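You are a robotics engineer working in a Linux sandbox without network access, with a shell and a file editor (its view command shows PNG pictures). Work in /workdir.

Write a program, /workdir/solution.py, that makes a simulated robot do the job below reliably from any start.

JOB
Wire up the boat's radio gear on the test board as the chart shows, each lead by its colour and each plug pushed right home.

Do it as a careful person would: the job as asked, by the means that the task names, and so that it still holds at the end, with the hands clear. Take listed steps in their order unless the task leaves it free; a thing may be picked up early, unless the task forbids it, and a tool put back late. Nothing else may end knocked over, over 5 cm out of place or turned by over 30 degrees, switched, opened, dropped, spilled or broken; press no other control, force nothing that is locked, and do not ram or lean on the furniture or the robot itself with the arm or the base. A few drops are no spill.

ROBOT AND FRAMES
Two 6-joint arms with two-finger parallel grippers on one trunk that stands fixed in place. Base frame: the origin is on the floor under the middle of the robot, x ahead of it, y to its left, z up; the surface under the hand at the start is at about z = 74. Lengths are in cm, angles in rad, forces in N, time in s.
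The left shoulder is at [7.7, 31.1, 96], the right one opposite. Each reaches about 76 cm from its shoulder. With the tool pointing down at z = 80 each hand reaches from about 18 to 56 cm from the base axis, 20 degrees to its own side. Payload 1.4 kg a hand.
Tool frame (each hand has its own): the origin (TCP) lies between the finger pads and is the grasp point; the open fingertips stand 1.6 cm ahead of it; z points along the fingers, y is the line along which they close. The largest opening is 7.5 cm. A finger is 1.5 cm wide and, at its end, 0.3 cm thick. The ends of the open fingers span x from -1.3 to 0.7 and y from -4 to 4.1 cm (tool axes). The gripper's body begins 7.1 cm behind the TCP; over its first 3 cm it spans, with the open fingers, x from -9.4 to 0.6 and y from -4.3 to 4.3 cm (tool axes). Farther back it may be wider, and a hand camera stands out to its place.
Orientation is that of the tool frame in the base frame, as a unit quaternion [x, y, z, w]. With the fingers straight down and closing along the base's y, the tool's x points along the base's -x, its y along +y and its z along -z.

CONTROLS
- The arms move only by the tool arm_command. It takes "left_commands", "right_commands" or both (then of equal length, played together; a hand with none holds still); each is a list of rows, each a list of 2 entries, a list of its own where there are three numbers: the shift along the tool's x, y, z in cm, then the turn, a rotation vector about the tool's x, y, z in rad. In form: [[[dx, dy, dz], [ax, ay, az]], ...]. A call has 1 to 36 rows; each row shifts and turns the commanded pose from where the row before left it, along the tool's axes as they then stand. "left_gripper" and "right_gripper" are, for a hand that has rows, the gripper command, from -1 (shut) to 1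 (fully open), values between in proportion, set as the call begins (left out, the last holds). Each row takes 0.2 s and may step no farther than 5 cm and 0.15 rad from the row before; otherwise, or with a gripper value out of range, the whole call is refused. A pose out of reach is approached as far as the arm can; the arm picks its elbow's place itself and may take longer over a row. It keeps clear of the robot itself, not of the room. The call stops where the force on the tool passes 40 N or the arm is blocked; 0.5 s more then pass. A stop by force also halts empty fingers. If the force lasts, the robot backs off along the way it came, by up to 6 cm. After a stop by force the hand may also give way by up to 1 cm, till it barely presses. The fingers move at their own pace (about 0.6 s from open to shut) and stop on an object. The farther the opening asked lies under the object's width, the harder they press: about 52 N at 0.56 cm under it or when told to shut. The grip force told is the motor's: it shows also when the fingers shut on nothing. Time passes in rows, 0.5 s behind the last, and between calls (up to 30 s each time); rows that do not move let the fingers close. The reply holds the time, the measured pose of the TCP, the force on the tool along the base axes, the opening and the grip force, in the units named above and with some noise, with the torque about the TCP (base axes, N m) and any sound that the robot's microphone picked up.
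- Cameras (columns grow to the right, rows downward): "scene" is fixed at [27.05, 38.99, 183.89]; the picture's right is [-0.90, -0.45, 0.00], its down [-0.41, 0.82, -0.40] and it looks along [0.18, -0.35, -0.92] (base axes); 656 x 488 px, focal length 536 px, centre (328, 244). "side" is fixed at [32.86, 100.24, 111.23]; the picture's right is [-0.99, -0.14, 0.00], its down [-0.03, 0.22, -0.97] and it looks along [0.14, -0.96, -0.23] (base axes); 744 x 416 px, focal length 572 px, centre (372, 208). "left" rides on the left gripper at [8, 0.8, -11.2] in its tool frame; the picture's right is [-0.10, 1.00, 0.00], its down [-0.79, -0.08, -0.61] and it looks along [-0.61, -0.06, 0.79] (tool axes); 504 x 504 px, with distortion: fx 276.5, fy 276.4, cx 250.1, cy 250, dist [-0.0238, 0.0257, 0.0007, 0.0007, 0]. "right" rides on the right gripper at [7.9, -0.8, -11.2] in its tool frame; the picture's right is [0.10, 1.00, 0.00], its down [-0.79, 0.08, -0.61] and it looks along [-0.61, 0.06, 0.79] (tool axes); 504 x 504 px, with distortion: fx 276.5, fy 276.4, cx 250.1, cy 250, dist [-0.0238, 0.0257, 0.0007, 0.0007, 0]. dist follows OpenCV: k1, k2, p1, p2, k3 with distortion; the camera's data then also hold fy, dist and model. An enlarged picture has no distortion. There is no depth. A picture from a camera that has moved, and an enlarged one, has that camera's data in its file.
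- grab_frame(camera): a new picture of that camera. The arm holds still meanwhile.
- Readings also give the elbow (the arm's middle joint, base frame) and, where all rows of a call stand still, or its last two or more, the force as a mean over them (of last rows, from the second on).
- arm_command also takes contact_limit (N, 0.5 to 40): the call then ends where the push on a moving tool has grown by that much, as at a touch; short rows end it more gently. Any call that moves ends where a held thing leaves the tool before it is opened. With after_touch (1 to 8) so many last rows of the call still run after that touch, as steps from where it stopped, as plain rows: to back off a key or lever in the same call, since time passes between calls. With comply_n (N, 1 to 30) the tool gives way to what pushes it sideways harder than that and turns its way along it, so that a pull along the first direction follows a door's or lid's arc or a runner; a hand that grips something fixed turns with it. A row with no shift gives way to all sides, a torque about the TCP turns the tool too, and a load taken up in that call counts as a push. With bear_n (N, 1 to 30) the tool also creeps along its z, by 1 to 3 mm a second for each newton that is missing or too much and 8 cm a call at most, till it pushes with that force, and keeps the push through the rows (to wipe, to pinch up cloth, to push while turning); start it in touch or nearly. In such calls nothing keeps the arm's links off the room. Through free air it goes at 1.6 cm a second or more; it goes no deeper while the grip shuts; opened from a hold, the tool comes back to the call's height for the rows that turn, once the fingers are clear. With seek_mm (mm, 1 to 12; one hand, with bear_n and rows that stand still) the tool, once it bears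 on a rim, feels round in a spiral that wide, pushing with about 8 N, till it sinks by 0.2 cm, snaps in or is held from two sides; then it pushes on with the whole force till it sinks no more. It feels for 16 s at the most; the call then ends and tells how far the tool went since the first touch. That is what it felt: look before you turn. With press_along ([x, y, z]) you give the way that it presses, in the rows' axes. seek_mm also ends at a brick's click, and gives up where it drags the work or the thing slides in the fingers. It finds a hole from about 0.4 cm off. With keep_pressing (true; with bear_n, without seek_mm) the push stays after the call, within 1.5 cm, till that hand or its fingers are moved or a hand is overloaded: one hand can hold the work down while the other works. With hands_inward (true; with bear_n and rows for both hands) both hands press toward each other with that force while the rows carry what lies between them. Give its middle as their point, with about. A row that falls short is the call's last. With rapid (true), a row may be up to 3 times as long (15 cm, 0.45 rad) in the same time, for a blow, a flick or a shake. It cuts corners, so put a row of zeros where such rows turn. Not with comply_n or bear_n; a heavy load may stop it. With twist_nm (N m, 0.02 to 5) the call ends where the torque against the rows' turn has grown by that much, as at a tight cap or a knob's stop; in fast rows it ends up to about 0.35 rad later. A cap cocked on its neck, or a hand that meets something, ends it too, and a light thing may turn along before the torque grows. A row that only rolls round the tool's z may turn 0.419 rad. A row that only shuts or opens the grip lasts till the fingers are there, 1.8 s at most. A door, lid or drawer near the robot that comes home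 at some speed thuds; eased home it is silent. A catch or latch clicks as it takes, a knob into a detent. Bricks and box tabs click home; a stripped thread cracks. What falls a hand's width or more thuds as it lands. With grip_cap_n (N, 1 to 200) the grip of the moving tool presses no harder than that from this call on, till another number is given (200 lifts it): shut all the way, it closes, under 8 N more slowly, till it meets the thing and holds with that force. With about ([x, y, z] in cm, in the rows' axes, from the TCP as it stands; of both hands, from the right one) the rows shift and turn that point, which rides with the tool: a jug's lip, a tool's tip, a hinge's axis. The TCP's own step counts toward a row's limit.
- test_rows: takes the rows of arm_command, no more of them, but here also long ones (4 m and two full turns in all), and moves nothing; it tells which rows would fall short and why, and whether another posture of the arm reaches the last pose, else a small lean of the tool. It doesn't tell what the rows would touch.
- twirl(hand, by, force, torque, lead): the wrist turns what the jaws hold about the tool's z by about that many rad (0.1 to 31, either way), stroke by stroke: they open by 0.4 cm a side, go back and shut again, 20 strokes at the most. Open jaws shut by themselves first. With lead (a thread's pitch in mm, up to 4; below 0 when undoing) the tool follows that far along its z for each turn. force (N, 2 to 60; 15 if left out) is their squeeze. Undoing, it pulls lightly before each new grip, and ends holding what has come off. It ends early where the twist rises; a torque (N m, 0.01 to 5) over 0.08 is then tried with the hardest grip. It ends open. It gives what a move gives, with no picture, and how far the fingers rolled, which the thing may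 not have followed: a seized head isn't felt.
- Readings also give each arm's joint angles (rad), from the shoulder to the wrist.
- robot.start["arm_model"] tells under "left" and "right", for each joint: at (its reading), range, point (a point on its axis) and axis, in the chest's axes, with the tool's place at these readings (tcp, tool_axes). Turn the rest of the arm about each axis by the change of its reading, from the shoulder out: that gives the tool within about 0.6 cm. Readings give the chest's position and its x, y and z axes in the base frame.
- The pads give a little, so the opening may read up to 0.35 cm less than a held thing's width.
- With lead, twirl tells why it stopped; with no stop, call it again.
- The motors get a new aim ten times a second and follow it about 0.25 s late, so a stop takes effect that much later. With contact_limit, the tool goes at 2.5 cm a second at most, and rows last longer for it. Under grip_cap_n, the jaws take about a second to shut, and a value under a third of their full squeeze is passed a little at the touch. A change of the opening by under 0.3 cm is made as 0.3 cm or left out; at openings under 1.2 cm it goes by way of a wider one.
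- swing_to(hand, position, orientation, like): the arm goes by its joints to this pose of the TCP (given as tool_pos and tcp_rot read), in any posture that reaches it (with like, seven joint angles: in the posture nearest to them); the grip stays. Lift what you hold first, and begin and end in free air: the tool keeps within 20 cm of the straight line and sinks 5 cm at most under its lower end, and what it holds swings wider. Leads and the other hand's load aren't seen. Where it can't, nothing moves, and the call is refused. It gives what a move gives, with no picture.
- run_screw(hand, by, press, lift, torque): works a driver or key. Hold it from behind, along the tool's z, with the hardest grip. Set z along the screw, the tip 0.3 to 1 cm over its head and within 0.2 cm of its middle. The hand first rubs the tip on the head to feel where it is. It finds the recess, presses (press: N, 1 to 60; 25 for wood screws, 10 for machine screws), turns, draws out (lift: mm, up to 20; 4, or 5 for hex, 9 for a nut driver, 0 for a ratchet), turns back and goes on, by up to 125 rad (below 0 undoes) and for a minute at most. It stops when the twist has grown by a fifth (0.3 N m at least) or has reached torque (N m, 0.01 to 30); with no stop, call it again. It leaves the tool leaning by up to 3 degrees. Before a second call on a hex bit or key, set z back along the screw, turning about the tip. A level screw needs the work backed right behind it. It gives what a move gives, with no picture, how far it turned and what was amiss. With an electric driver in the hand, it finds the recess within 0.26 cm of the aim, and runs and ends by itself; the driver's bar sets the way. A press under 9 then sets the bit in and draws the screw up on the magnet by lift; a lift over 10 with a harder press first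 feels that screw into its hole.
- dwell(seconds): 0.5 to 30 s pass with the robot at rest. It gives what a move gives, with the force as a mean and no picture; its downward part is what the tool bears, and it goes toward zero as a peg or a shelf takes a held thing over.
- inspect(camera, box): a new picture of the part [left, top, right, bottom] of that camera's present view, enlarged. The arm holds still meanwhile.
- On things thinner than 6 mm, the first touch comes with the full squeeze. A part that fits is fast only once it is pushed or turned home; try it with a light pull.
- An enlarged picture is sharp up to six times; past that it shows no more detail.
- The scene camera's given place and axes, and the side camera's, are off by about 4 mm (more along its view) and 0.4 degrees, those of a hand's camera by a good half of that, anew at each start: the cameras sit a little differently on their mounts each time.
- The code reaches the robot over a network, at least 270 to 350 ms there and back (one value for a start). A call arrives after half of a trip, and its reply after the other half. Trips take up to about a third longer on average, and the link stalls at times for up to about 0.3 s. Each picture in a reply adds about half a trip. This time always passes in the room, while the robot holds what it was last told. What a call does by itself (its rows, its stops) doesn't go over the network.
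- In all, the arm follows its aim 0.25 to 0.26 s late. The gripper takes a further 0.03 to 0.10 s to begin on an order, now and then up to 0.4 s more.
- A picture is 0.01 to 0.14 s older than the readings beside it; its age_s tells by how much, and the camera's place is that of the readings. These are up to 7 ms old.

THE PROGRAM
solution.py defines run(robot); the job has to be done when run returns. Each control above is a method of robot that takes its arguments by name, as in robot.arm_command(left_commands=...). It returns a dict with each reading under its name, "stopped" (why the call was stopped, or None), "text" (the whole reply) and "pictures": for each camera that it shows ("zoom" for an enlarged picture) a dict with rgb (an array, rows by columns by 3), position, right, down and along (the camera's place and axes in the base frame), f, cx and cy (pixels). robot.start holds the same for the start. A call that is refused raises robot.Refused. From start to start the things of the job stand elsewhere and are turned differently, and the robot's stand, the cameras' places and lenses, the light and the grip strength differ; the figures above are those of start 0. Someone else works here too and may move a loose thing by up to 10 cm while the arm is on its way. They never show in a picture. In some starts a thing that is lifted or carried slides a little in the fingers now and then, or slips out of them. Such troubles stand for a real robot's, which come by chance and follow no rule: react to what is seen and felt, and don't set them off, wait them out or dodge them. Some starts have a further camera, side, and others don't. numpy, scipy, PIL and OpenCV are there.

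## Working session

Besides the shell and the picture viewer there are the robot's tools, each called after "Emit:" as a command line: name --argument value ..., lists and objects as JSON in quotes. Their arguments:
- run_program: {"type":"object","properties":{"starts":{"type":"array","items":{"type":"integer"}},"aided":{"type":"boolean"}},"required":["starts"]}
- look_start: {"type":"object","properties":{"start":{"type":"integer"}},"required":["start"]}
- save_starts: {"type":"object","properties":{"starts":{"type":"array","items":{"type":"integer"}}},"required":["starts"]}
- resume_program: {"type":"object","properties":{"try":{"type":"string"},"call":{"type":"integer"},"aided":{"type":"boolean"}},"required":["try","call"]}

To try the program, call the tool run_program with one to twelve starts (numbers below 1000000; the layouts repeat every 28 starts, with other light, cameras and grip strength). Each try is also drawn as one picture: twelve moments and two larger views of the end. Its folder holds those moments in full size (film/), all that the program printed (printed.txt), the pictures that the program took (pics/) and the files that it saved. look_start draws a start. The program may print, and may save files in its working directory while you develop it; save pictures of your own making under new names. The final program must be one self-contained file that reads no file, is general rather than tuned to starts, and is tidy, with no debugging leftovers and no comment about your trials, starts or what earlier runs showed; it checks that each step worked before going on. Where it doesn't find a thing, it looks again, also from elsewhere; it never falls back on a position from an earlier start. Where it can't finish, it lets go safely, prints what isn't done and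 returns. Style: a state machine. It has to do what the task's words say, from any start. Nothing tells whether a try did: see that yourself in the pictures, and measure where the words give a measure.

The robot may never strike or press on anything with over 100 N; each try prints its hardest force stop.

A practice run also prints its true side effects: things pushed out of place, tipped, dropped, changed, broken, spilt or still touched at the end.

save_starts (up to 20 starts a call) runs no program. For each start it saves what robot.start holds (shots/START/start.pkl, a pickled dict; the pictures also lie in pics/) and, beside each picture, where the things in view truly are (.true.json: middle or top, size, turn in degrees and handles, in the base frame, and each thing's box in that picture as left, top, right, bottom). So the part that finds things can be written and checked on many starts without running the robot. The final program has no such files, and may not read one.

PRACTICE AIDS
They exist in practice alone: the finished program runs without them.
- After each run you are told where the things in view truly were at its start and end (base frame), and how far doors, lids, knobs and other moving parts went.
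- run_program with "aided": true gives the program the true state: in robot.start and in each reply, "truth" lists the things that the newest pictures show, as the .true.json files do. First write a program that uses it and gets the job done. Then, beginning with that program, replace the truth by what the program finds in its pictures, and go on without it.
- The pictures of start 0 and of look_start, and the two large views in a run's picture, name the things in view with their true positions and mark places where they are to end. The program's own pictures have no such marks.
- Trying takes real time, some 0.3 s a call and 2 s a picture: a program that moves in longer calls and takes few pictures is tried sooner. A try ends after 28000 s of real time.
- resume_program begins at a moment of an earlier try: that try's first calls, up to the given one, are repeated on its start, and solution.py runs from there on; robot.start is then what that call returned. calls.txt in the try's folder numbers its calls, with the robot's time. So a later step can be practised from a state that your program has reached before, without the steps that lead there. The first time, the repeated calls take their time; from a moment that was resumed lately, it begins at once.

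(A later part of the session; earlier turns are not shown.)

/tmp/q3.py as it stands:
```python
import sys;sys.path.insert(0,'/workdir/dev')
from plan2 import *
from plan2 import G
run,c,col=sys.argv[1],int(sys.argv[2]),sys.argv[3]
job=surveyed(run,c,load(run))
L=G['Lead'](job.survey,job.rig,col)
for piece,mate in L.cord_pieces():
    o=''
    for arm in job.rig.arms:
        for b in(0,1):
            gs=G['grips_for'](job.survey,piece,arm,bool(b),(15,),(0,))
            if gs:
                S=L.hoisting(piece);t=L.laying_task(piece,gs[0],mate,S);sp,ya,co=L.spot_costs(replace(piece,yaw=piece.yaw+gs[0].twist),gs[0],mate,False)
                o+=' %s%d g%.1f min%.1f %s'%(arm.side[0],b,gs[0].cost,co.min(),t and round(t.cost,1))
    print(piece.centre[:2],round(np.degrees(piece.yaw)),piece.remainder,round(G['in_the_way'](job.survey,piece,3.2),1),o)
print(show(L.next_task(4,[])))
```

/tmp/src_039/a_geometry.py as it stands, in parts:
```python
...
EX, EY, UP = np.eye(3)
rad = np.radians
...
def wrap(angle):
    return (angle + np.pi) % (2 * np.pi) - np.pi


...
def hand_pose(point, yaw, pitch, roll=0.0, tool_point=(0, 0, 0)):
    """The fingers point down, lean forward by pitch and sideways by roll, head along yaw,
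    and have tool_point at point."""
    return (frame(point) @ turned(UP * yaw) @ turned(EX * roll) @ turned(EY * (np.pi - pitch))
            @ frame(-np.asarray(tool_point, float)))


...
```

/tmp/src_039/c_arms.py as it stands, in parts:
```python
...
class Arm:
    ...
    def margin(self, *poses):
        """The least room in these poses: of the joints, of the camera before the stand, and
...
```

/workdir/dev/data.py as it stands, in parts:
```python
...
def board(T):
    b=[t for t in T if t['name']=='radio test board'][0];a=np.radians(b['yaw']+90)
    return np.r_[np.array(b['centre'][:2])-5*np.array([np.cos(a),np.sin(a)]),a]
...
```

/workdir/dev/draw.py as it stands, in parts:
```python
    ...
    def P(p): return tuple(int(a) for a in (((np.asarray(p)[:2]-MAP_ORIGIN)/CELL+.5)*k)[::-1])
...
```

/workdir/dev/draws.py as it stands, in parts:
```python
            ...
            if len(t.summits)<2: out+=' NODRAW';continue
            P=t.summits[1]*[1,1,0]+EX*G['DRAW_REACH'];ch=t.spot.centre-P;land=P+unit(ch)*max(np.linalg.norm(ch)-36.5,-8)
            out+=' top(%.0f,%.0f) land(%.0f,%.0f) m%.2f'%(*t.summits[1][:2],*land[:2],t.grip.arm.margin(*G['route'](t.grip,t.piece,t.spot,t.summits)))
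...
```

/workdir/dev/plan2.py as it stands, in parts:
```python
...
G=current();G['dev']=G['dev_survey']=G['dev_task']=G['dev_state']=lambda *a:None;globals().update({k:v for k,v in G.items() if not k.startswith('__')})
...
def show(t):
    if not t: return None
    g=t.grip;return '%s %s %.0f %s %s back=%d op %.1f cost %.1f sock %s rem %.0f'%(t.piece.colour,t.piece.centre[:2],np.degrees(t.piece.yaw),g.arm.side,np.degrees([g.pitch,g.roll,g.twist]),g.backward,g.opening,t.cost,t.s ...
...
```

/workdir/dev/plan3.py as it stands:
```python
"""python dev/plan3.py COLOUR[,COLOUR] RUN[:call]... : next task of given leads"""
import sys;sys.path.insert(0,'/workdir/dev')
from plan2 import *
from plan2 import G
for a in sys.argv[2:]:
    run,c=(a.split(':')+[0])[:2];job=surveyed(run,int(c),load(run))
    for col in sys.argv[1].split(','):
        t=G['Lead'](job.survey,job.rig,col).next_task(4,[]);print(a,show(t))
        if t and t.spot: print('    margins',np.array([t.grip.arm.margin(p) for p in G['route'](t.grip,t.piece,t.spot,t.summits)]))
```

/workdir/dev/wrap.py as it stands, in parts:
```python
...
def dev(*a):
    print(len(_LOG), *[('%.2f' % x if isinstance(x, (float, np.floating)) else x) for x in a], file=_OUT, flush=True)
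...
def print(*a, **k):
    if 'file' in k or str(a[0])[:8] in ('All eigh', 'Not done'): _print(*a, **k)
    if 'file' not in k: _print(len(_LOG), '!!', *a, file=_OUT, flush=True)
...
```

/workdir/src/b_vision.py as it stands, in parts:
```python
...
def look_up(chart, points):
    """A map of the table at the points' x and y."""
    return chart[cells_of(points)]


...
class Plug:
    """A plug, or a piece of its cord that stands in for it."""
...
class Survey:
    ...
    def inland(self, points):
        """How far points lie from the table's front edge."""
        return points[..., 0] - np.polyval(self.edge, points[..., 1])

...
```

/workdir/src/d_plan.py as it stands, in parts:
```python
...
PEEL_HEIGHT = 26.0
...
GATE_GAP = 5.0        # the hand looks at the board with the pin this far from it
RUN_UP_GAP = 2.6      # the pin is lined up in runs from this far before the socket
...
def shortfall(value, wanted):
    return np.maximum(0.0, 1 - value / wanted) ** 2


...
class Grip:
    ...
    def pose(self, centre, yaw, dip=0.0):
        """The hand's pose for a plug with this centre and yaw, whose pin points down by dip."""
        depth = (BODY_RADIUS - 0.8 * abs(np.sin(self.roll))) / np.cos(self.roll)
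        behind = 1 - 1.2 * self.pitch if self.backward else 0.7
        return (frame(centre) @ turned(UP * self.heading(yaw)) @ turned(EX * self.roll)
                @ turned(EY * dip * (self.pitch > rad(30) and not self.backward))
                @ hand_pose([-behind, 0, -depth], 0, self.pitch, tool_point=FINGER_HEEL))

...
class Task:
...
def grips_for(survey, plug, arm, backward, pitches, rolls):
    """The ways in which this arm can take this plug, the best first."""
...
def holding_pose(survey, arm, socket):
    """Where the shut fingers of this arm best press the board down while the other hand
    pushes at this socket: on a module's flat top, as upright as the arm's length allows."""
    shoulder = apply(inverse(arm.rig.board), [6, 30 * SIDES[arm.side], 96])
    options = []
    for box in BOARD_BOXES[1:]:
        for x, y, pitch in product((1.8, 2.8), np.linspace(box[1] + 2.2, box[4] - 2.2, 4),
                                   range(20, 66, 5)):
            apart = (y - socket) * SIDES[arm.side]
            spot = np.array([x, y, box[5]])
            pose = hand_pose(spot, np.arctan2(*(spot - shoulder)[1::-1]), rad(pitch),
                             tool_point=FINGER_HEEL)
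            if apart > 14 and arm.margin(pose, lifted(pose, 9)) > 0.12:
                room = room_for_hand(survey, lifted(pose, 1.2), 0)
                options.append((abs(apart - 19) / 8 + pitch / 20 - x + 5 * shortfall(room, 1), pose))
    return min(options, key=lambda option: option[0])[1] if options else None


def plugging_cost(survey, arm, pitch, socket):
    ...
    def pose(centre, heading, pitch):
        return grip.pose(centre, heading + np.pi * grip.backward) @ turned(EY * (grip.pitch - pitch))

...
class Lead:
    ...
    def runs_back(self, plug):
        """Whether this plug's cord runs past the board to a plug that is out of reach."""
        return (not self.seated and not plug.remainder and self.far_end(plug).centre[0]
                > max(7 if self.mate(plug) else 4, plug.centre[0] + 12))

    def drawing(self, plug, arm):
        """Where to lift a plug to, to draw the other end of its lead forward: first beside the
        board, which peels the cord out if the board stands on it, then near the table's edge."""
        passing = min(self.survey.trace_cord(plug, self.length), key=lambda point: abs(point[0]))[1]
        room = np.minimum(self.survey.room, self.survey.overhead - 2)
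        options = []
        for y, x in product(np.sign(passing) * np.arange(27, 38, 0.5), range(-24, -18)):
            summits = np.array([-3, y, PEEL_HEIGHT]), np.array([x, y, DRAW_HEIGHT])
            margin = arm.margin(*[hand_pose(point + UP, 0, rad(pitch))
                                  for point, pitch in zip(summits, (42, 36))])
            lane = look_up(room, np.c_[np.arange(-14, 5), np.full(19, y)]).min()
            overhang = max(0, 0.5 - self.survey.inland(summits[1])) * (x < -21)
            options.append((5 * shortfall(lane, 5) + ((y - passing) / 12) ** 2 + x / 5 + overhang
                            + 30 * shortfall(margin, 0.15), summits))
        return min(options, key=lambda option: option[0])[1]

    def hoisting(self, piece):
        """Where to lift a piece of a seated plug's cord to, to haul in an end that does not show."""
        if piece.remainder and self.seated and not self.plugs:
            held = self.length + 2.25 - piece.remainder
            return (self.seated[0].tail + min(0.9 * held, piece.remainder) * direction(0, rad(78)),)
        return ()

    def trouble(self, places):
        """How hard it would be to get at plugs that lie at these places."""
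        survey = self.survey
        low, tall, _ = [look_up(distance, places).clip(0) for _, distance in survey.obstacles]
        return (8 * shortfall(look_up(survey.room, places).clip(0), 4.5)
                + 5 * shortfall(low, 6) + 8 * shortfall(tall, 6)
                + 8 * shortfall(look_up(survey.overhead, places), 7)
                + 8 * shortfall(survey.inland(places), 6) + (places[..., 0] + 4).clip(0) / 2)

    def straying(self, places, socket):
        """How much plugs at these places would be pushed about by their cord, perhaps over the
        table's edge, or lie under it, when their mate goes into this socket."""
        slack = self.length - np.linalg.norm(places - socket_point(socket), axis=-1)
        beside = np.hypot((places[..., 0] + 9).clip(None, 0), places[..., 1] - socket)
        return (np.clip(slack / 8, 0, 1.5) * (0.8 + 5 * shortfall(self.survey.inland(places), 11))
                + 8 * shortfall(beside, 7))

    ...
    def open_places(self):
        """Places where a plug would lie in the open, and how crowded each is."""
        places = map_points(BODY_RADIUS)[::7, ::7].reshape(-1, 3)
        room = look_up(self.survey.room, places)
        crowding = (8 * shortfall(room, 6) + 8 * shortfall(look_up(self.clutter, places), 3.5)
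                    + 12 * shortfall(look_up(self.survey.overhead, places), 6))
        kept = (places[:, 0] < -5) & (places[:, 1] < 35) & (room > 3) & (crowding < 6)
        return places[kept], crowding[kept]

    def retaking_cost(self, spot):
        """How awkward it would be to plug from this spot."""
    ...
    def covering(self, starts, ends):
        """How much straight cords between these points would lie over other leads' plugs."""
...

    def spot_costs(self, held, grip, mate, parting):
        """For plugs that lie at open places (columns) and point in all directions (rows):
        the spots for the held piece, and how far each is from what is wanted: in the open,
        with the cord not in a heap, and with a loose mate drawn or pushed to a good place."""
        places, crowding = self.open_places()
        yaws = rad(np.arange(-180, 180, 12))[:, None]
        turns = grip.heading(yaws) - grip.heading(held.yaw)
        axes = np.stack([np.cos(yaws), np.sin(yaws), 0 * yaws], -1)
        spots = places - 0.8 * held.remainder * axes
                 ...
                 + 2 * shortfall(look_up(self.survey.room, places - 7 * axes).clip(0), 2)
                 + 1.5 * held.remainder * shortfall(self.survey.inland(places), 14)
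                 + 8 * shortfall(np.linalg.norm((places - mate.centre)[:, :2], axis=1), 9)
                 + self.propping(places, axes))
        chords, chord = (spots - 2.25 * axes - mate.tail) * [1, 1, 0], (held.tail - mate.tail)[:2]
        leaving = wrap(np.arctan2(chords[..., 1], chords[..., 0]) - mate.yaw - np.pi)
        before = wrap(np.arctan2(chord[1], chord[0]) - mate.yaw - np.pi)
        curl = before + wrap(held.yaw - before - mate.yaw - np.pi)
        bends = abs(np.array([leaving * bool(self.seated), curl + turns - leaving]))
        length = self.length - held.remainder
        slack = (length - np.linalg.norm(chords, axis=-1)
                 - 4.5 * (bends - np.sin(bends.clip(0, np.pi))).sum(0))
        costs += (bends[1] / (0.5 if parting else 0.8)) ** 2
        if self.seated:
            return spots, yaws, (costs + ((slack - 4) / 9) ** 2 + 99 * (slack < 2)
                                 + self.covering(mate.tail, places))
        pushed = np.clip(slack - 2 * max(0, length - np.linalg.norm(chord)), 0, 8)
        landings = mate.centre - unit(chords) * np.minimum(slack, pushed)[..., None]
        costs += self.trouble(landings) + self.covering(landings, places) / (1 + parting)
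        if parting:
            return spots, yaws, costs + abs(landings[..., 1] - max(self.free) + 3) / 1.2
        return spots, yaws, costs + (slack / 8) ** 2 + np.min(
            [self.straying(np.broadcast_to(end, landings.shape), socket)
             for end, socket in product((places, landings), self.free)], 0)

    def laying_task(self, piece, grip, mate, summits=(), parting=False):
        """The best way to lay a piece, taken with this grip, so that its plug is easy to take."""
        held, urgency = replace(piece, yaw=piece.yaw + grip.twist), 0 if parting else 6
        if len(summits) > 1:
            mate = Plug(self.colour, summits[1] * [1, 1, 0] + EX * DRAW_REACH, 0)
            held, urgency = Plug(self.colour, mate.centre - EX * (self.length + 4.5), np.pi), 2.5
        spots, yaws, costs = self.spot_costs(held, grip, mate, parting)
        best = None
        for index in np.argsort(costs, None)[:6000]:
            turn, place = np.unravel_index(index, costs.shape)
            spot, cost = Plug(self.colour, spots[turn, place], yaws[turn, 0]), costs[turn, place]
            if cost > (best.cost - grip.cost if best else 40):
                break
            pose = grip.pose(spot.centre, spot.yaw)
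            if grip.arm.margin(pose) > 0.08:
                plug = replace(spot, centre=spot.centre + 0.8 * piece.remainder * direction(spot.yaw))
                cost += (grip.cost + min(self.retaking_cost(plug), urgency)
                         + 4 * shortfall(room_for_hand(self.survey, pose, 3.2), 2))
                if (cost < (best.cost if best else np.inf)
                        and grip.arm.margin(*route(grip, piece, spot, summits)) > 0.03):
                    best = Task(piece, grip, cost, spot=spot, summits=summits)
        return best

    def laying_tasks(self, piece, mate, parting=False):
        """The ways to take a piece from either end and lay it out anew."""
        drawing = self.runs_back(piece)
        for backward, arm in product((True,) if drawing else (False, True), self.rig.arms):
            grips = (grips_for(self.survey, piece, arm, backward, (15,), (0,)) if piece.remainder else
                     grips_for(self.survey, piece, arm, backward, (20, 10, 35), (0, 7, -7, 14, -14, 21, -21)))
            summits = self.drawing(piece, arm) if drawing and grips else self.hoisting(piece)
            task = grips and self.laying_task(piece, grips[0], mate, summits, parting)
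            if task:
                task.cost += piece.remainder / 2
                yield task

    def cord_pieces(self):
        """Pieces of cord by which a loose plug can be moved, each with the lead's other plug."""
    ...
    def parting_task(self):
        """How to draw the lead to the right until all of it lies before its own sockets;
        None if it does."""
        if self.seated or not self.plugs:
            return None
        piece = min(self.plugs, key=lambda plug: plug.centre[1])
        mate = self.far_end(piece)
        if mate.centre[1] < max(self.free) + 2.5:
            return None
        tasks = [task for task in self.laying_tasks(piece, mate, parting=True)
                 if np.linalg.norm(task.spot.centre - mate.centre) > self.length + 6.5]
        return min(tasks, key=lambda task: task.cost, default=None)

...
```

View /workdir/v/m.png

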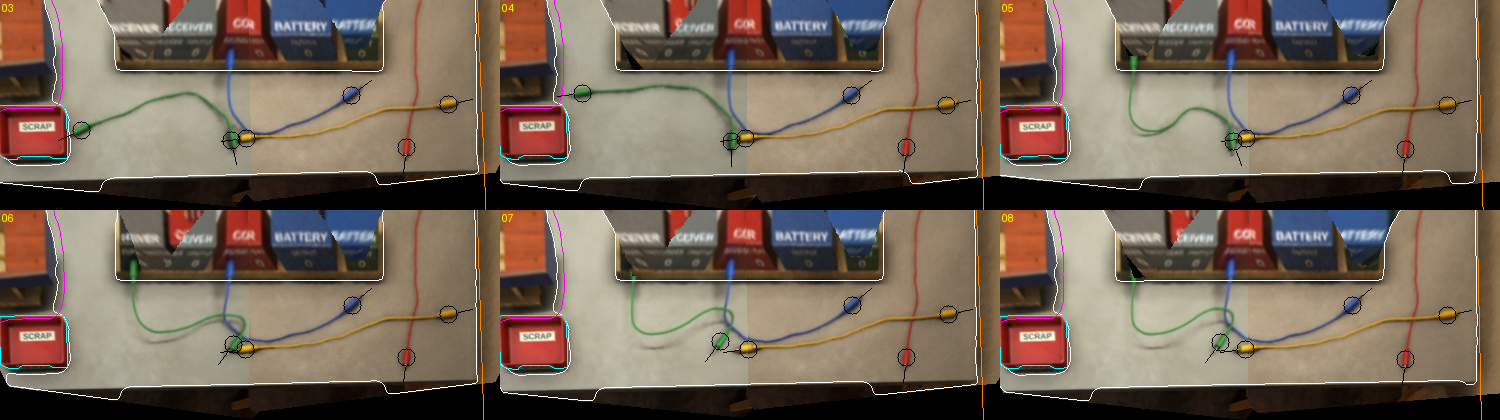

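```bash
cd /workdir; cat > dev/landings.py <<'E'
"""draws: plan against outcome"""
import sys,re,glob,numpy as np
for d in sorted(sum([glob.glob('/workdir/runs/'+p) for p in sys.argv[1:]],[])):
    T=None
    for l in open(d+'/dev.txt'):
        w=l.split()
        if len(w)<2: continue
        if w[1]=='plugs' and T:
            N=[tuple(map(float,m[1:])) for m in re.findall(r'(\w)\((-?[\d.]+),(-?[\d.]+),(-?\d+)\|',l) if m[0]==T[0]]
            c,sp,yaw,top=T;P=np.array([top[0]+17,top[1]]);ch=sp-P;N.sort(key=lambda p:np.hypot(p[0]-sp[0],p[1]-sp[1]))
            b=(yaw-np.degrees(np.arctan2(ch[1],ch[0]))+180)%360-180
            print(d[-3:],c,'P(%.0f,%.0f) spot(%.0f,%.0f,%.0f) slack %.0f bend %.0f ->'%(*P,*sp,yaw,36.5-np.linalg.norm(ch),b),*['(%.0f,%.0f,%.0f)'%p for p in N],'moved (%.0f,%.0f)'%(N[1][0]-P[0],N[1][1]-P[1]) if len(N)>1 else '');T=None
        if w[1]=='TASK':
            m=re.search(r'spot \[(.*?)\]\), (-?\d+)\) \[\[.*\], \[(.*?)\]\]',l.replace("('spot', array(",'spot '))
            T=m and (w[2][0],np.array(m[1].split(','),float),float(m[2]),np.array(m[3].split(','),float))
        if w[1]=='!!': T=None
E
python dev/landings.py '042*' | sort -k2,2 -s
```

```text
100 g P(-4,30) spot(-9,-5,-108) slack 1 bend -10 -> (-7,-5,-120) (-10,25,30) moved (-6,-5)
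103 g P(-4,30) spot(-7,-1,-144) slack 6 bend -48 -> (-8,-4,-126) (-6,31,96) moved (-2,1)
104 g P(-4,30) spot(-17,1,-180) slack 4 bend -66 -> (-16,0,174) (-9,31,90) moved (-5,1)
105 g P(-6,31) spot(-9,-6,-132) slack -1 bend -38 -> (-9,-6,-114) (-8,28,96) moved (-2,-3)
106 g P(-7,30) spot(-19,1,-120) slack 5 bend -8 -> (-16,1,-120) (-0,34,48) moved (7,4)
107 g P(-4,30) spot(-14,8,132) slack 12 bend -113 -> (-15,7,138) (-8,33,108) moved (-4,3)
108 g P(-4,32) spot(-9,-4,-144) slack 1 bend -46 -> (-10,-4,-138) (-5,29,90) moved (-1,-3)
110 g P(-4,32) spot(-14,5,-168) slack 7 bend -57 -> (-14,4,-168) (-12,34,114) moved (-8,2)
100 r P(-4,-29) spot(-16,2,132) slack 3 bend 21 -> (-14,3,120) (-5,-28,-108) moved (-1,1)
103 r P(-4,-32) spot(-6,-6,96) slack 11 bend 2 -> (-4,-6,72) (7,-32,-12) moved (11,0)
104 r P(-7,-34) spot(-7,-6,84) slack 9 bend -7 -> (-5,-6,78) (-22,-38,-120) moved (-15,-4)
105 r P(-4,-30) spot(-13,5,132) slack 1 bend 27 -> (-12,5,102) (-3,-28,-102) moved (1,2)
106 r P(-4,-30) spot(-12,5,120) slack 1 bend 18 -> (-10,5,78) (-3,-27,-36) moved (1,3)
107 r P(-4,-32) spot(-6,-8,84) slack 12 bend -11 -> (-5,-8,60) (2,-36,-30) moved (6,-4)
108 r P(-4,-32) spot(-9,-5,108) slack 9 bend 8 -> (-7,-5,102) (-15,-39,-96) moved (-11,-7)
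110 r P(-4,-32) spot(-7,-5,96) slack 9 bend -1 -> (-5,-5,90) (-3,-39,-66) moved (1,-7)
```

```bash
cd /workdir; python - <<'E'
s=open('src/d_plan.py').read()
s=s.replace('''DRAW_HEIGHT = 29.5    # a plug lifted this high draws the other end of its lead
DRAW_REACH = 17.0     # to this far from the point below it
''','''DRAW_HEIGHTS = (28.0, 29.5)       # a plug lifted so high draws the other end of its lead
DRAW_REACHES = (20.0, 16.5)       # to so far from the point below it
''')
s=s.replace('''        room = np.minimum(self.survey.room, self.survey.overhead - 2)
        options = []
''','''        room = np.minimum(self.survey.room, self.survey.overhead - 2)
        hemmed_in = look_up(self.survey.obstacles[1][1], np.array([0, np.sign(passing) * 32])) < 10
        options = []
''').replace("np.array([x, y, DRAW_HEIGHT])","np.array([x, y, DRAW_HEIGHTS[int(hemmed_in)]])")
s=s.replace("""            mate = Plug(self.colour, summits[1] * [1, 1, 0] + EX * DRAW_REACH, 0)
""","""            reach = np.interp(summits[1][2], DRAW_HEIGHTS, DRAW_REACHES)
            mate = Plug(self.colour, summits[1] * [1, 1, 0] + EX * reach, 0)
""")
s=s.replace("""        pushed = np.clip(slack - 2 * max(0, length - np.linalg.norm(chord)), 0, 8)
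""","""        pushed = (np.clip(slack - 2 * max(0, length - np.linalg.norm(chord)), 0, 10)
                  * np.interp(bends[1], (0.3, 1.0), (1, 0.35)))
""").replace("costs + (slack / 8) ** 2 + np.min(","costs + (slack / 12) ** 2 + (pushed / 5) ** 2 + np.min(")
s=s.replace("""                    + 12 * shortfall(look_up(self.survey.overhead, places), 6))
""","""                    + 24 * shortfall(look_up(self.survey.overhead, places), 6)
                    + 2.5 * self.covering(places, places))
""")
s=s.replace("grips_for(self.survey, piece, arm, backward, (15,), (0,))","grips_for(self.survey, piece, arm, backward, (15, 30), (0,))")
s=s.replace("""        for y, x in product(np.sign(passing) * np.arange(27, 38, 0.5), range(-24, -18)):""","""        for y, x in product(np.sign(passing) * np.arange(27, 38, 0.5), range(-24, -18)):""")
s=s.replace("((y - passing) / 12) ** 2 + x / 5","((y - passing) / 12) ** 2 + x / 5 - abs(y) / 8 * (not hemmed_in)")
open('src/d_plan.py','w').write(s)
E
sed -i "s/P=t.summits\[1\]\*\[1,1,0\]+EX\*G\['DRAW_REACH'\]/P=t.summits[1]*[1,1,0]+EX*np.interp(t.summits[1][2],G['DRAW_HEIGHTS'],G['DRAW_REACHES'])/" dev/draws.py; sed -i 's/P=np.array(\[top\[0\]+17,top\[1\]\])/P=np.array([top[0]+(16.5 if top[2]>29 else 20),top[1]])/' dev/landings.py
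./build.sh; sed -i 's/bool(b),(15,),(0,))/bool(b),(15,30),(0,))/' /tmp/q3.py; cat >> /tmp/q3.py <<'E'
if len(sys.argv)>4:
  for piece,mate in L.cord_pieces():
    if piece.remainder==float(sys.argv[4]):
        arm=job.rig.arms[0];g=G['grips_for'](job.survey,piece,arm,False,(15,30),(0,))[0];S=L.hoisting(piece);print(S,g)
        sp,ya,co=L.spot_costs(replace(piece,yaw=piece.yaw+g.twist),g,mate,False)
        for i in np.argsort(co,None)[:200:40]:
            t,p=np.unravel_index(i,co.shape);spot=Plug(col,sp[t,p],ya[t,0]);print(spot.centre,np.degrees(spot.yaw),co[t,p],arm.margin(g.pose(spot.centre,spot.yaw)),np.array([arm.margin(q) for q in G['route'](g,piece,spot,S)]))
E
python /tmp/q3.py 042_start106 133 green 18.25 | cut -c1-200
```

```text
[-0.24 36.9 ] 41 4.25 0.4 
[-1.74 35.58] 37 6.25 0.0 
[-3.44 34.53] 32 8.25 0.0 
[-5.14 33.48] 33 10.25 0.0 
[-6.78 32.33] 37 12.25 0.0 
[-8.35 31.1 ] 38 14.25 0.0 
[-9.92 29.86] 46 16.25 0.0  l0 g1.1 min10.1 None
[-11.08  28.24] 59 18.25 0.0  l0 g0.6 min14.9 None
[-11.96  26.44] 67 20.25 2.1  l0 g1.8 min113.6 None
[-12.63  24.56] 80 22.25 inf 
None
(array([-0.61, 23.2 , 17.79]),) Grip(arm=<cur.Arm object at 0x7f96817c0980>, pitch=np.float64(0.5235987755982988), roll=np.float64(0.0), twist=np.float64(0.0), backward=False, opening=3.2, cost=np.flo
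[-5.72 25.56  0.6 ] 168.0 14.855899923446547 -1.0164539060976696 [ 0.64 -1.04 -1.04 -1.03 -1.03 -1.03 -1.03 -1.02 -1.02 -1.02]
[-10.33  18.28   0.6 ] 84.0 113.00953512182559 0.07721579797600753 [ 0.64 -0.31 -0.31 -0.3  -0.29 -0.17 -0.03  0.06  0.1   0.08]
[-4.63 16.35  0.6 ] 132.0 113.96441370953396 -0.6770589285811921 [ 0.64 -0.63 -0.62 -0.6  -0.6  -0.61 -0.63 -0.65 -0.66 -0.68]
[-14.27  11.28   0.6 ] 96.00000000000001 114.59220051611425 -0.3133896526209017 [ 0.64 -0.42 -0.42 -0.42 -0.43 -0.43 -0.42 -0.24 -0.27 -0.31]
[-11.3   13.16   0.6 ] 119.99999999999999 115.07989698498757 -0.6075907035800427 [ 0.64 -0.58 -0.57 -0.56 -0.55 -0.54 -0.53 -0.55 -0.58 -0.61]
```

```bash
cd /workdir; python - <<'E'
s=open('src/d_plan.py').read()
s=s.replace("""        bends = abs(np.array([leaving * bool(self.seated), curl + turns - leaving]))
""","""        arriving = curl + turns - leaving
        bends = abs(np.array([leaving * bool(self.seated),
                              wrap(arriving) if self.hoisting(held) else arriving]))
""")
s=s.replace('''        """Where to lift a piece of a seated plug's cord to, to haul in an end that does not show."""
        if piece.remainder and self.seated and not self.plugs:''','''        """Where to lift a piece from the middle of a seated plug's cord to, to haul in its end."""
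        if self.seated and piece.remainder > (12 if self.plugs else 0):''')
open('src/d_plan.py','w').write(s)
E
./build.sh; python /tmp/q3.py 042_start106 133 green | cut -c1-200 | tail -5; (python dev/draws.py 0 2 16 20 > /tmp/d1.txt 2>&1 &  python dev/draws.py 22 23 24 26 > /tmp/d2.txt 2>&1; wait); cat /tmp/d1.txt /tmp/d2.txt; for r in 100 103 104 105 106 107 108 110; do for c in green red; do n=$(grep -m1 "TASK $c" runs/042_start$r/dev.txt | cut -d' ' -f1); echo -n "042_start$r:$((n-5)) "  >> /tmp/l_$c; done; done; (python dev/plan3.py green $(cat /tmp/l_green) > /tmp/d1.txt 2>&1 & python dev/plan3.py red $(cat /tmp/l_red) > /tmp/d2.txt 2>&1; wait); cat /tmp/d1.txt /tmp/d2.txt | grep -v margins | cut -c10-; rm /tmp/l_*
```

```text
[-9.92 29.86] 46 16.25 0.0  l0 g1.1 min3.2 7.5
[-11.08  28.24] 59 18.25 0.0  l0 g0.6 min3.4 9.7
[-11.96  26.44] 67 20.25 2.1  l0 g1.8 min3.5 None
[-12.63  24.56] 80 22.25 inf 
green [-9.92 29.86] 46 left [30.  0. 12.] back=0 op 3.2 cost 11.2 sock None rem 16 spot [-10.02  11.56] -72 summit [[-0.0, 23.0, 20.0]]
 0 (52,-2) | yrF (-6,-37,-96) c6.8 | glB (-19,-4,-144) c5.3 top(-21,33) land(-5,30) m0.11 | rrB (-19,-4,108) c4.5 top(-24,-34) land(-3,-37) m0.15 16s
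 2 (50,-15) | yrF (-6,-43,-96) c2.8 | grB (-17,-4,-96) c5.4 top(-22,30) land(-5,31) m0.14 | rrB (-7,-2,96) c4.1 top(-24,-38) land(-4,-39) m0.24 5s
16 (49,-1) | yrF (-9,-40,-84) c4.7 | glB (-9,-5,-108) c4.9 top(-22,31) land(-5,31) m0.15 | rrB (-16,12,144) c6.3 top(-21,-28) land(-3,-22) m0.09 6s
20 (51,-14) | yrF (-14,-39,-96) c4.8 | glB (-16,2,-168) c6.4 top(-21,28) land(-1,36) m0.11 | rrB (-9,3,96) c5.1 top(-24,-38) land(-5,-33) m0.17 44s
22 (52,-10) | yrF (-6,-41,-72) c1.1 | glB (-13,-8,-180) c6.9 top(-24,33) land(-8,28) m0.12 | rrB (-16,15,132) c5.2 top(-21,-30) land(-4,-20) m0.04 20s
23 (48,-15) | yrF (-12,-39,-96) c4.6 | glB (-14,3,-180) c8.2 top(-21,30) land(-2,38) m0.11 | rrB (-9,-4,96) c4.9 top(-21,-38) land(-1,-39) m0.26 20s
24 (48,-3) | yrF (-14,-37,-96) c6.7 | glB (-14,-4,-132) c5.7 top(-21,36) land(-5,32) m0.03 | rrB (-13,-1,108) c5.1 top(-21,-36) land(-1,-35) m0.11 4s
26 (46,-12) | yrF (-7,-39,-84) c4.5 | glB (-12,2,-180) c7.5 top(-22,34) land(-5,38) m0.15 | rrB (-19,15,132) c5.6 top(-21,-33) land(-6,-20) m0.17 4s
100:60 green [-10.4  26. ] -174 left [20.  0.  0.] back=1 op 3.2 cost 4.5 sock None rem 0 spot [-8.8 -5. ] -108 summit [[-3.0, 30.0, 26.0], [-21.0, 30.0, 30.0]]
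103:177 green [-6.6 31.4] -180 left [35.  7. 12.] back=1 op 3.2 cost 6.7 sock None rem 0 spot [-7.4 -3.6] -156 summit [[-3.0, 30.0, 26.0], [-21.0, 30.0, 30.0]]
104:280 green [-10.2  29.4] 174 left [20.  0.  0.] back=1 op 3.2 cost 6.8 sock None rem 0 spot [-17.2   0.6] -180 summit [[-3.0, 30.0, 26.0], [-21.0, 30.0, 30.0]]
105:56 green [-19.2  31.4] -174 left [ 10.   0. -12.] back=1 op 3.2 cost 5.9 sock None rem 0 spot [-8.8 -6.4] -132 summit [[-3.0, 31.0, 26.0], [-23.0, 31.0, 30.0]]
106:59 green [-15.   22.2] -168 left [20.  0.  0.] back=1 op 3.2 cost 6.2 sock None rem 0 spot [-8.8 -2.2] -168 summit [[-3.0, 30.0, 26.0], [-24.0, 30.0, 30.0]]
107:57 green [-9.4 32. ] 174 left [20.  0.  0.] back=1 op 3.2 cost 8.1 sock None rem 0 spot [-11.6  27.2] -108 summit [[-3.0, 30.0, 26.0], [-21.0, 30.0, 30.0]]
108:102 green [-6.8 35.6] 168 left [20.  7. 12.] back=1 op 3.2 cost 6.2 sock None rem 0 spot [-7.4 -2.2] -156 summit [[-3.0, 32.0, 26.0], [-21.0, 32.0, 30.0]]
110:60 green [-4.  34.6] 174 left [20. 14.  0.] back=1 op 2.4 cost 8.0 sock None rem 0 spot [-15.8   6.2] -156 summit [[-3.0, 32.0, 26.0], [-21.0, 32.0, 30.0]]
100:276 red [ -7.6 -31.8] -162 right [20.  0.  0.] back=1 op 3.2 cost 6.1 sock None rem 0 spot [-15.8   0.6] 132 summit [[-3.0, -29.0, 26.0], [-21.0, -29.0, 28.0]]
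103:406 red [ -5.8 -31. ] 174 right [20.  0.  0.] back=1 op 3.2 cost 5.3 sock None rem 0 spot [-8.8 -7.8] 96 summit [[-3.0, -38.0, 26.0], [-21.0, -38.0, 28.0]]
104:576 red [-11.2 -31.8] 168 right [20.  0.  0.] back=1 op 3.2 cost 4.3 sock None rem 0 spot [-6. -5.] 84 summit [[-3.0, -38.0, 26.0], [-24.0, -38.0, 28.0]]
105:267 red [ -5.8 -29.4] -168 right [20.  0.  0.] back=1 op 3.2 cost 6.0 sock None rem 0 spot [-18.6  16. ] 144 summit [[-3.0, -30.0, 26.0], [-21.0, -30.0, 28.0]]
106:255 red [ -4.2 -29.6] -168 right [20.  0.  0.] back=1 op 3.2 cost 4.7 sock None rem 0 spot [-18.6  14.6] 132 summit [[-3.0, -30.0, 26.0], [-21.0, -30.0, 28.0]]
107:380 red [-14.8 -30.6] -174 right [20.  0.  0.] back=1 op 3.2 cost 5.3 sock None rem 0 spot [-7.4 -7.8] 84 summit [[-3.0, -38.0, 26.0], [-21.0, -38.0, 28.0]]
108:319 red [ -9.4 -24.6] 174 right [20.  0.  0.] back=1 op 2.4 cost 6.1 sock None rem 0 spot [-8.8 -6.4] 108 summit [[-3.0, -36.0, 26.0], [-21.0, -36.0, 28.0]]
110:353 red [-16.  -30.8] -180 right [10.  0.  0.] back=1 op 3.2 cost 5.5 sock None rem 0 spot [-15.8   2. ] 108 summit [[-3.0, -38.0, 26.0], [-21.0, -38.0, 28.0]]
```

```bash
cd /workdir; python - <<'E'
s=open('src/d_plan.py').read()
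s=s.replace("def spot_costs(self, held, grip, mate, parting):","def spot_costs(self, held, grip, mate, purpose):")
s=s.replace("costs += (bends[1] / (0.5 if parting else 0.8)) ** 2","costs += (bends[1] / FAIR_BENDS[purpose]) ** 2")
s=s.replace("""        costs += self.trouble(landings) + self.covering(landings, places) / (1 + parting)
        if parting:
            return spots, yaws, costs + abs(landings[..., 1] - max(self.free) + 3) / 1.2
        return spots, yaws, costs + (slack / 12) ** 2 + (pushed / 5) ** 2 + np.min(
            [self.straying(np.broadcast_to(end, landings.shape), socket)
             for end, socket in product((places, landings), self.free)], 0)
""","""        costs += self.trouble(landings) + self.covering(landings, places) / 2
        if purpose == 'part':
            return spots, yaws, costs + abs(landings[..., 1] - max(self.free) + 3) / 1.2
        costs += 8 * shortfall(look_up(self.survey.overhead, (landings + mate.centre) / 2), 6)
        costs += (slack / 9) ** 2 + (pushed / 5) ** 2 + self.covering(landings, places) / 2
        return spots, yaws, costs + np.min([self.straying(np.broadcast_to(end, landings.shape), socket)
                                            for end, socket in product((places, landings), self.free)], 0)
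""")
s=s.replace("""    def laying_task(self, piece, grip, mate, summits=(), parting=False):""","""    def laying_task(self, piece, grip, mate, summits=(), purpose='lay'):""")
s=s.replace("""        held, urgency = replace(piece, yaw=piece.yaw + grip.twist), 0 if parting else 6
        if len(summits) > 1:
""","""        held = replace(piece, yaw=piece.yaw + grip.twist)
        if purpose == 'draw':
""").replace("""            held, urgency = Plug(self.colour, mate.centre - EX * (self.length + 4.5), np.pi), 2.5
        spots, yaws, costs = self.spot_costs(held, grip, mate, parting)""","""            held = Plug(self.colour, mate.centre - EX * (self.length + 4.5), np.pi)
        spots, yaws, costs = self.spot_costs(held, grip, mate, purpose)""")
s=s.replace("min(self.retaking_cost(plug), urgency)","min(self.retaking_cost(plug), URGENCIES[purpose])")
s=s.replace("""    def laying_tasks(self, piece, mate, parting=False):""","""    def laying_tasks(self, piece, mate, purpose='lay'):""")
s=s.replace("""        drawing = self.runs_back(piece)
""","""        drawing = self.runs_back(piece)
        purpose = 'draw' if drawing else purpose
""").replace("self.laying_task(piece, grips[0], mate, summits, parting)","self.laying_task(piece, grips[0], mate, summits, purpose)")
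s=s.replace("self.laying_tasks(piece, mate, parting=True)","self.laying_tasks(piece, mate, 'part')")
s=s.replace("(places[..., 0] + 4).clip(0) / 2)","(places[..., 0] + 2).clip(0) / 3)")
s=s.replace("""GATE_GAP = 5.0 ""","""# For each purpose of laying a plug down: how far its cord may well be left bent, and how much
# it matters that the plug can be plugged from there.
FAIR_BENDS = {'lay': 0.8, 'part': 0.5, 'draw': 1.3}
URGENCIES = {'lay': 6.0, 'part': 0.0, 'draw': 2.5}
GATE_GAP = 5.0 """)
open('src/d_plan.py','w').write(s)
E
sed -i "s/mate,False)/mate,'lay')/g" /tmp/q3.py; ./build.sh
cat > dev/firsts.sh <<'E'
#!/bin/bash
# dev/firsts.sh RUNPREFIX : replan the first green and red task of each try
for c in green red; do L=""; for d in runs/$1*; do n=$(grep -m1 "TASK $c" $d/dev.txt | cut -d' ' -f1); L="$L $(basename $d):$((n-5))"; done; python dev/plan3.py $c $L > /tmp/d_$c.txt 2>&1 & done; wait
cat /tmp/d_green.txt /tmp/d_red.txt | grep -v margins | cut -c10- | sed 's/ sock None rem 0//; s/summit \[\[.*\], \[/top [/'
E
chmod +x dev/firsts.sh; dev/firsts.sh 042
```

```text
100:60 green [-10.4  26. ] -174 left [20.  0.  0.] back=1 op 3.2 cost 4.5 spot [-8.8 -5. ] -108 top [-21.0, 30.0, 30.0]]
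103:177 green [-6.6 31.4] -180 left [35.  7. 12.] back=1 op 3.2 cost 6.3 spot [-7.4 -3.6] -156 top [-21.0, 30.0, 30.0]]
104:280 green [-10.2  29.4] 174 left [20.  0.  0.] back=1 op 3.2 cost 6.2 spot [-17.2   0.6] -180 top [-21.0, 30.0, 30.0]]
105:56 green [-19.2  31.4] -174 left [ 10.   0. -12.] back=1 op 3.2 cost 5.7 spot [-8.8 -6.4] -132 top [-23.0, 31.0, 30.0]]
106:59 green [-15.   22.2] -168 left [20.  0.  0.] back=1 op 3.2 cost 5.5 spot [-8.8 -2.2] -168 top [-24.0, 30.0, 30.0]]
107:57 green [-9.4 32. ] 174 left [20.  0.  0.] back=1 op 3.2 cost 7.4 spot [-13.   14.6] 84 top [-21.0, 30.0, 30.0]]
108:102 green [-6.8 35.6] 168 left [20.  7. 12.] back=1 op 3.2 cost 5.8 spot [-7.4 -2.2] -156 top [-21.0, 32.0, 30.0]]
110:60 green [-4.  34.6] 174 left [20. 14.  0.] back=1 op 2.4 cost 7.6 spot [-8.8 -2.2] 144 top [-21.0, 32.0, 30.0]]
100:276 red [ -7.6 -31.8] -162 right [20.  0.  0.] back=1 op 3.2 cost 5.7 spot [-15.8   0.6] 132 top [-21.0, -29.0, 28.0]]
103:406 red [ -5.8 -31. ] 174 right [20.  0.  0.] back=1 op 3.2 cost 4.9 spot [-8.8 -7.8] 96 top [-21.0, -38.0, 28.0]]
104:576 red [-11.2 -31.8] 168 right [20.  0.  0.] back=1 op 3.2 cost 4.3 spot [-6. -5.] 84 top [-24.0, -38.0, 28.0]]
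105:267 red [ -5.8 -29.4] -168 right [20.  0.  0.] back=1 op 3.2 cost 5.7 spot [-17.2   0.6] 132 top [-21.0, -30.0, 28.0]]
106:255 red [ -4.2 -29.6] -168 right [20.  0.  0.] back=1 op 3.2 cost 5.3 spot [-15.8   2. ] 120 top [-21.0, -30.0, 28.0]]
107:380 red [-14.8 -30.6] -174 right [20.  0.  0.] back=1 op 3.2 cost 4.9 spot [-7.4 -7.8] 84 top [-21.0, -38.0, 28.0]]
108:319 red [ -9.4 -24.6] 174 right [20.  0.  0.] back=1 op 2.4 cost 5.7 spot [-8.8 -6.4] 108 top [-21.0, -36.0, 28.0]]
110:353 red [-16.  -30.8] -180 right [10.  0.  0.] back=1 op 3.2 cost 5.1 spot [-8.8 -6.4] 96 top [-21.0, -38.0, 28.0]]
```

```bash
cd /workdir; python - <<'E'
s=open('src/d_plan.py').read()
a=s.index("        hemmed_in =");b=s.index("        return min(options, key=lambda option: option[0])[1]\n\n    def hoisting")
s=s[:a]+'''        options = []
        for y, x in product(np.sign(passing) * np.arange(27, 38, 0.5), range(-24, -18)):
            lane = look_up(room, np.c_[np.arange(-14, 5), np.full(19, y)]).min()
            summits = np.array([-3, y, PEEL_HEIGHT]), np.array([x, y, DRAW_HEIGHTS[int(lane < 6.5)]])
            margin = arm.margin(*[hand_pose(point + UP, 0, rad(pitch))
                                  for point, pitch in zip(summits, (42, 36))])
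            overhang = max(0, 0.5 - self.survey.inland(summits[1])) * (x < -21)
            options.append((5 * shortfall(lane, 11) + ((y - passing) / 12) ** 2 + x / 5 + overhang
                            + 30 * shortfall(margin, 0.15), summits))
'''+s[b:]
s=s.replace('''        board, which peels the cord out if the board stands on it, then near the table's edge."""''','''        board, which peels the cord out if the board stands on it, then near the table's edge;
        higher where the lane is too narrow for the hand to get at a plug beside the board."""''')
open('src/d_plan.py','w').write(s)
E
./build.sh; dev/firsts.sh 042 | cut -d' ' -f1,2,8- | sed 's/.*cost/c/' | paste - - - -; cp -r src /tmp/src_043
```

```text
c 4.5 spot [-8.8 -5. ] -108 top [-21.0, 30.0, 30.0]]	c 6.3 spot [-7.4 -3.6] -156 top [-21.0, 30.0, 30.0]]	c 6.2 spot [-17.2   0.6] -180 top [-21.0, 30.0, 30.0]]	c 5.7 spot [-8.8 -6.4] -132 top [-23.0, 31.0, 30.0]]
c 5.5 spot [-8.8 -2.2] -168 top [-24.0, 30.0, 30.0]]	c 7.4 spot [-13.   14.6] 84 top [-21.0, 30.0, 30.0]]	c 5.8 spot [-7.4 -2.2] -156 top [-21.0, 32.0, 30.0]]	c 7.6 spot [-8.8 -2.2] 144 top [-21.0, 32.0, 30.0]]
c 5.5 spot [-15.8   0.6] 132 top [-21.0, -29.0, 30.0]]	c 5.4 spot [-7.4 -6.4] 144 top [-21.0, -32.0, 30.0]]	c 4.4 spot [-6. -5.] 84 top [-24.0, -36.0, 28.0]]	c 5.3 spot [-14.4   3.4] 132 top [-21.0, -30.0, 30.0]]
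c 5.0 spot [-15.8   2. ] 120 top [-21.0, -30.0, 30.0]]	c 5.4 spot [-7.4 -7.8] 144 top [-21.0, -33.0, 30.0]]	c 6.1 spot [-7.4 -6.4] 144 top [-21.0, -32.0, 30.0]]	c 5.3 spot [-15.8   2. ] 120 top [-21.0, -34.0, 28.0]]
```

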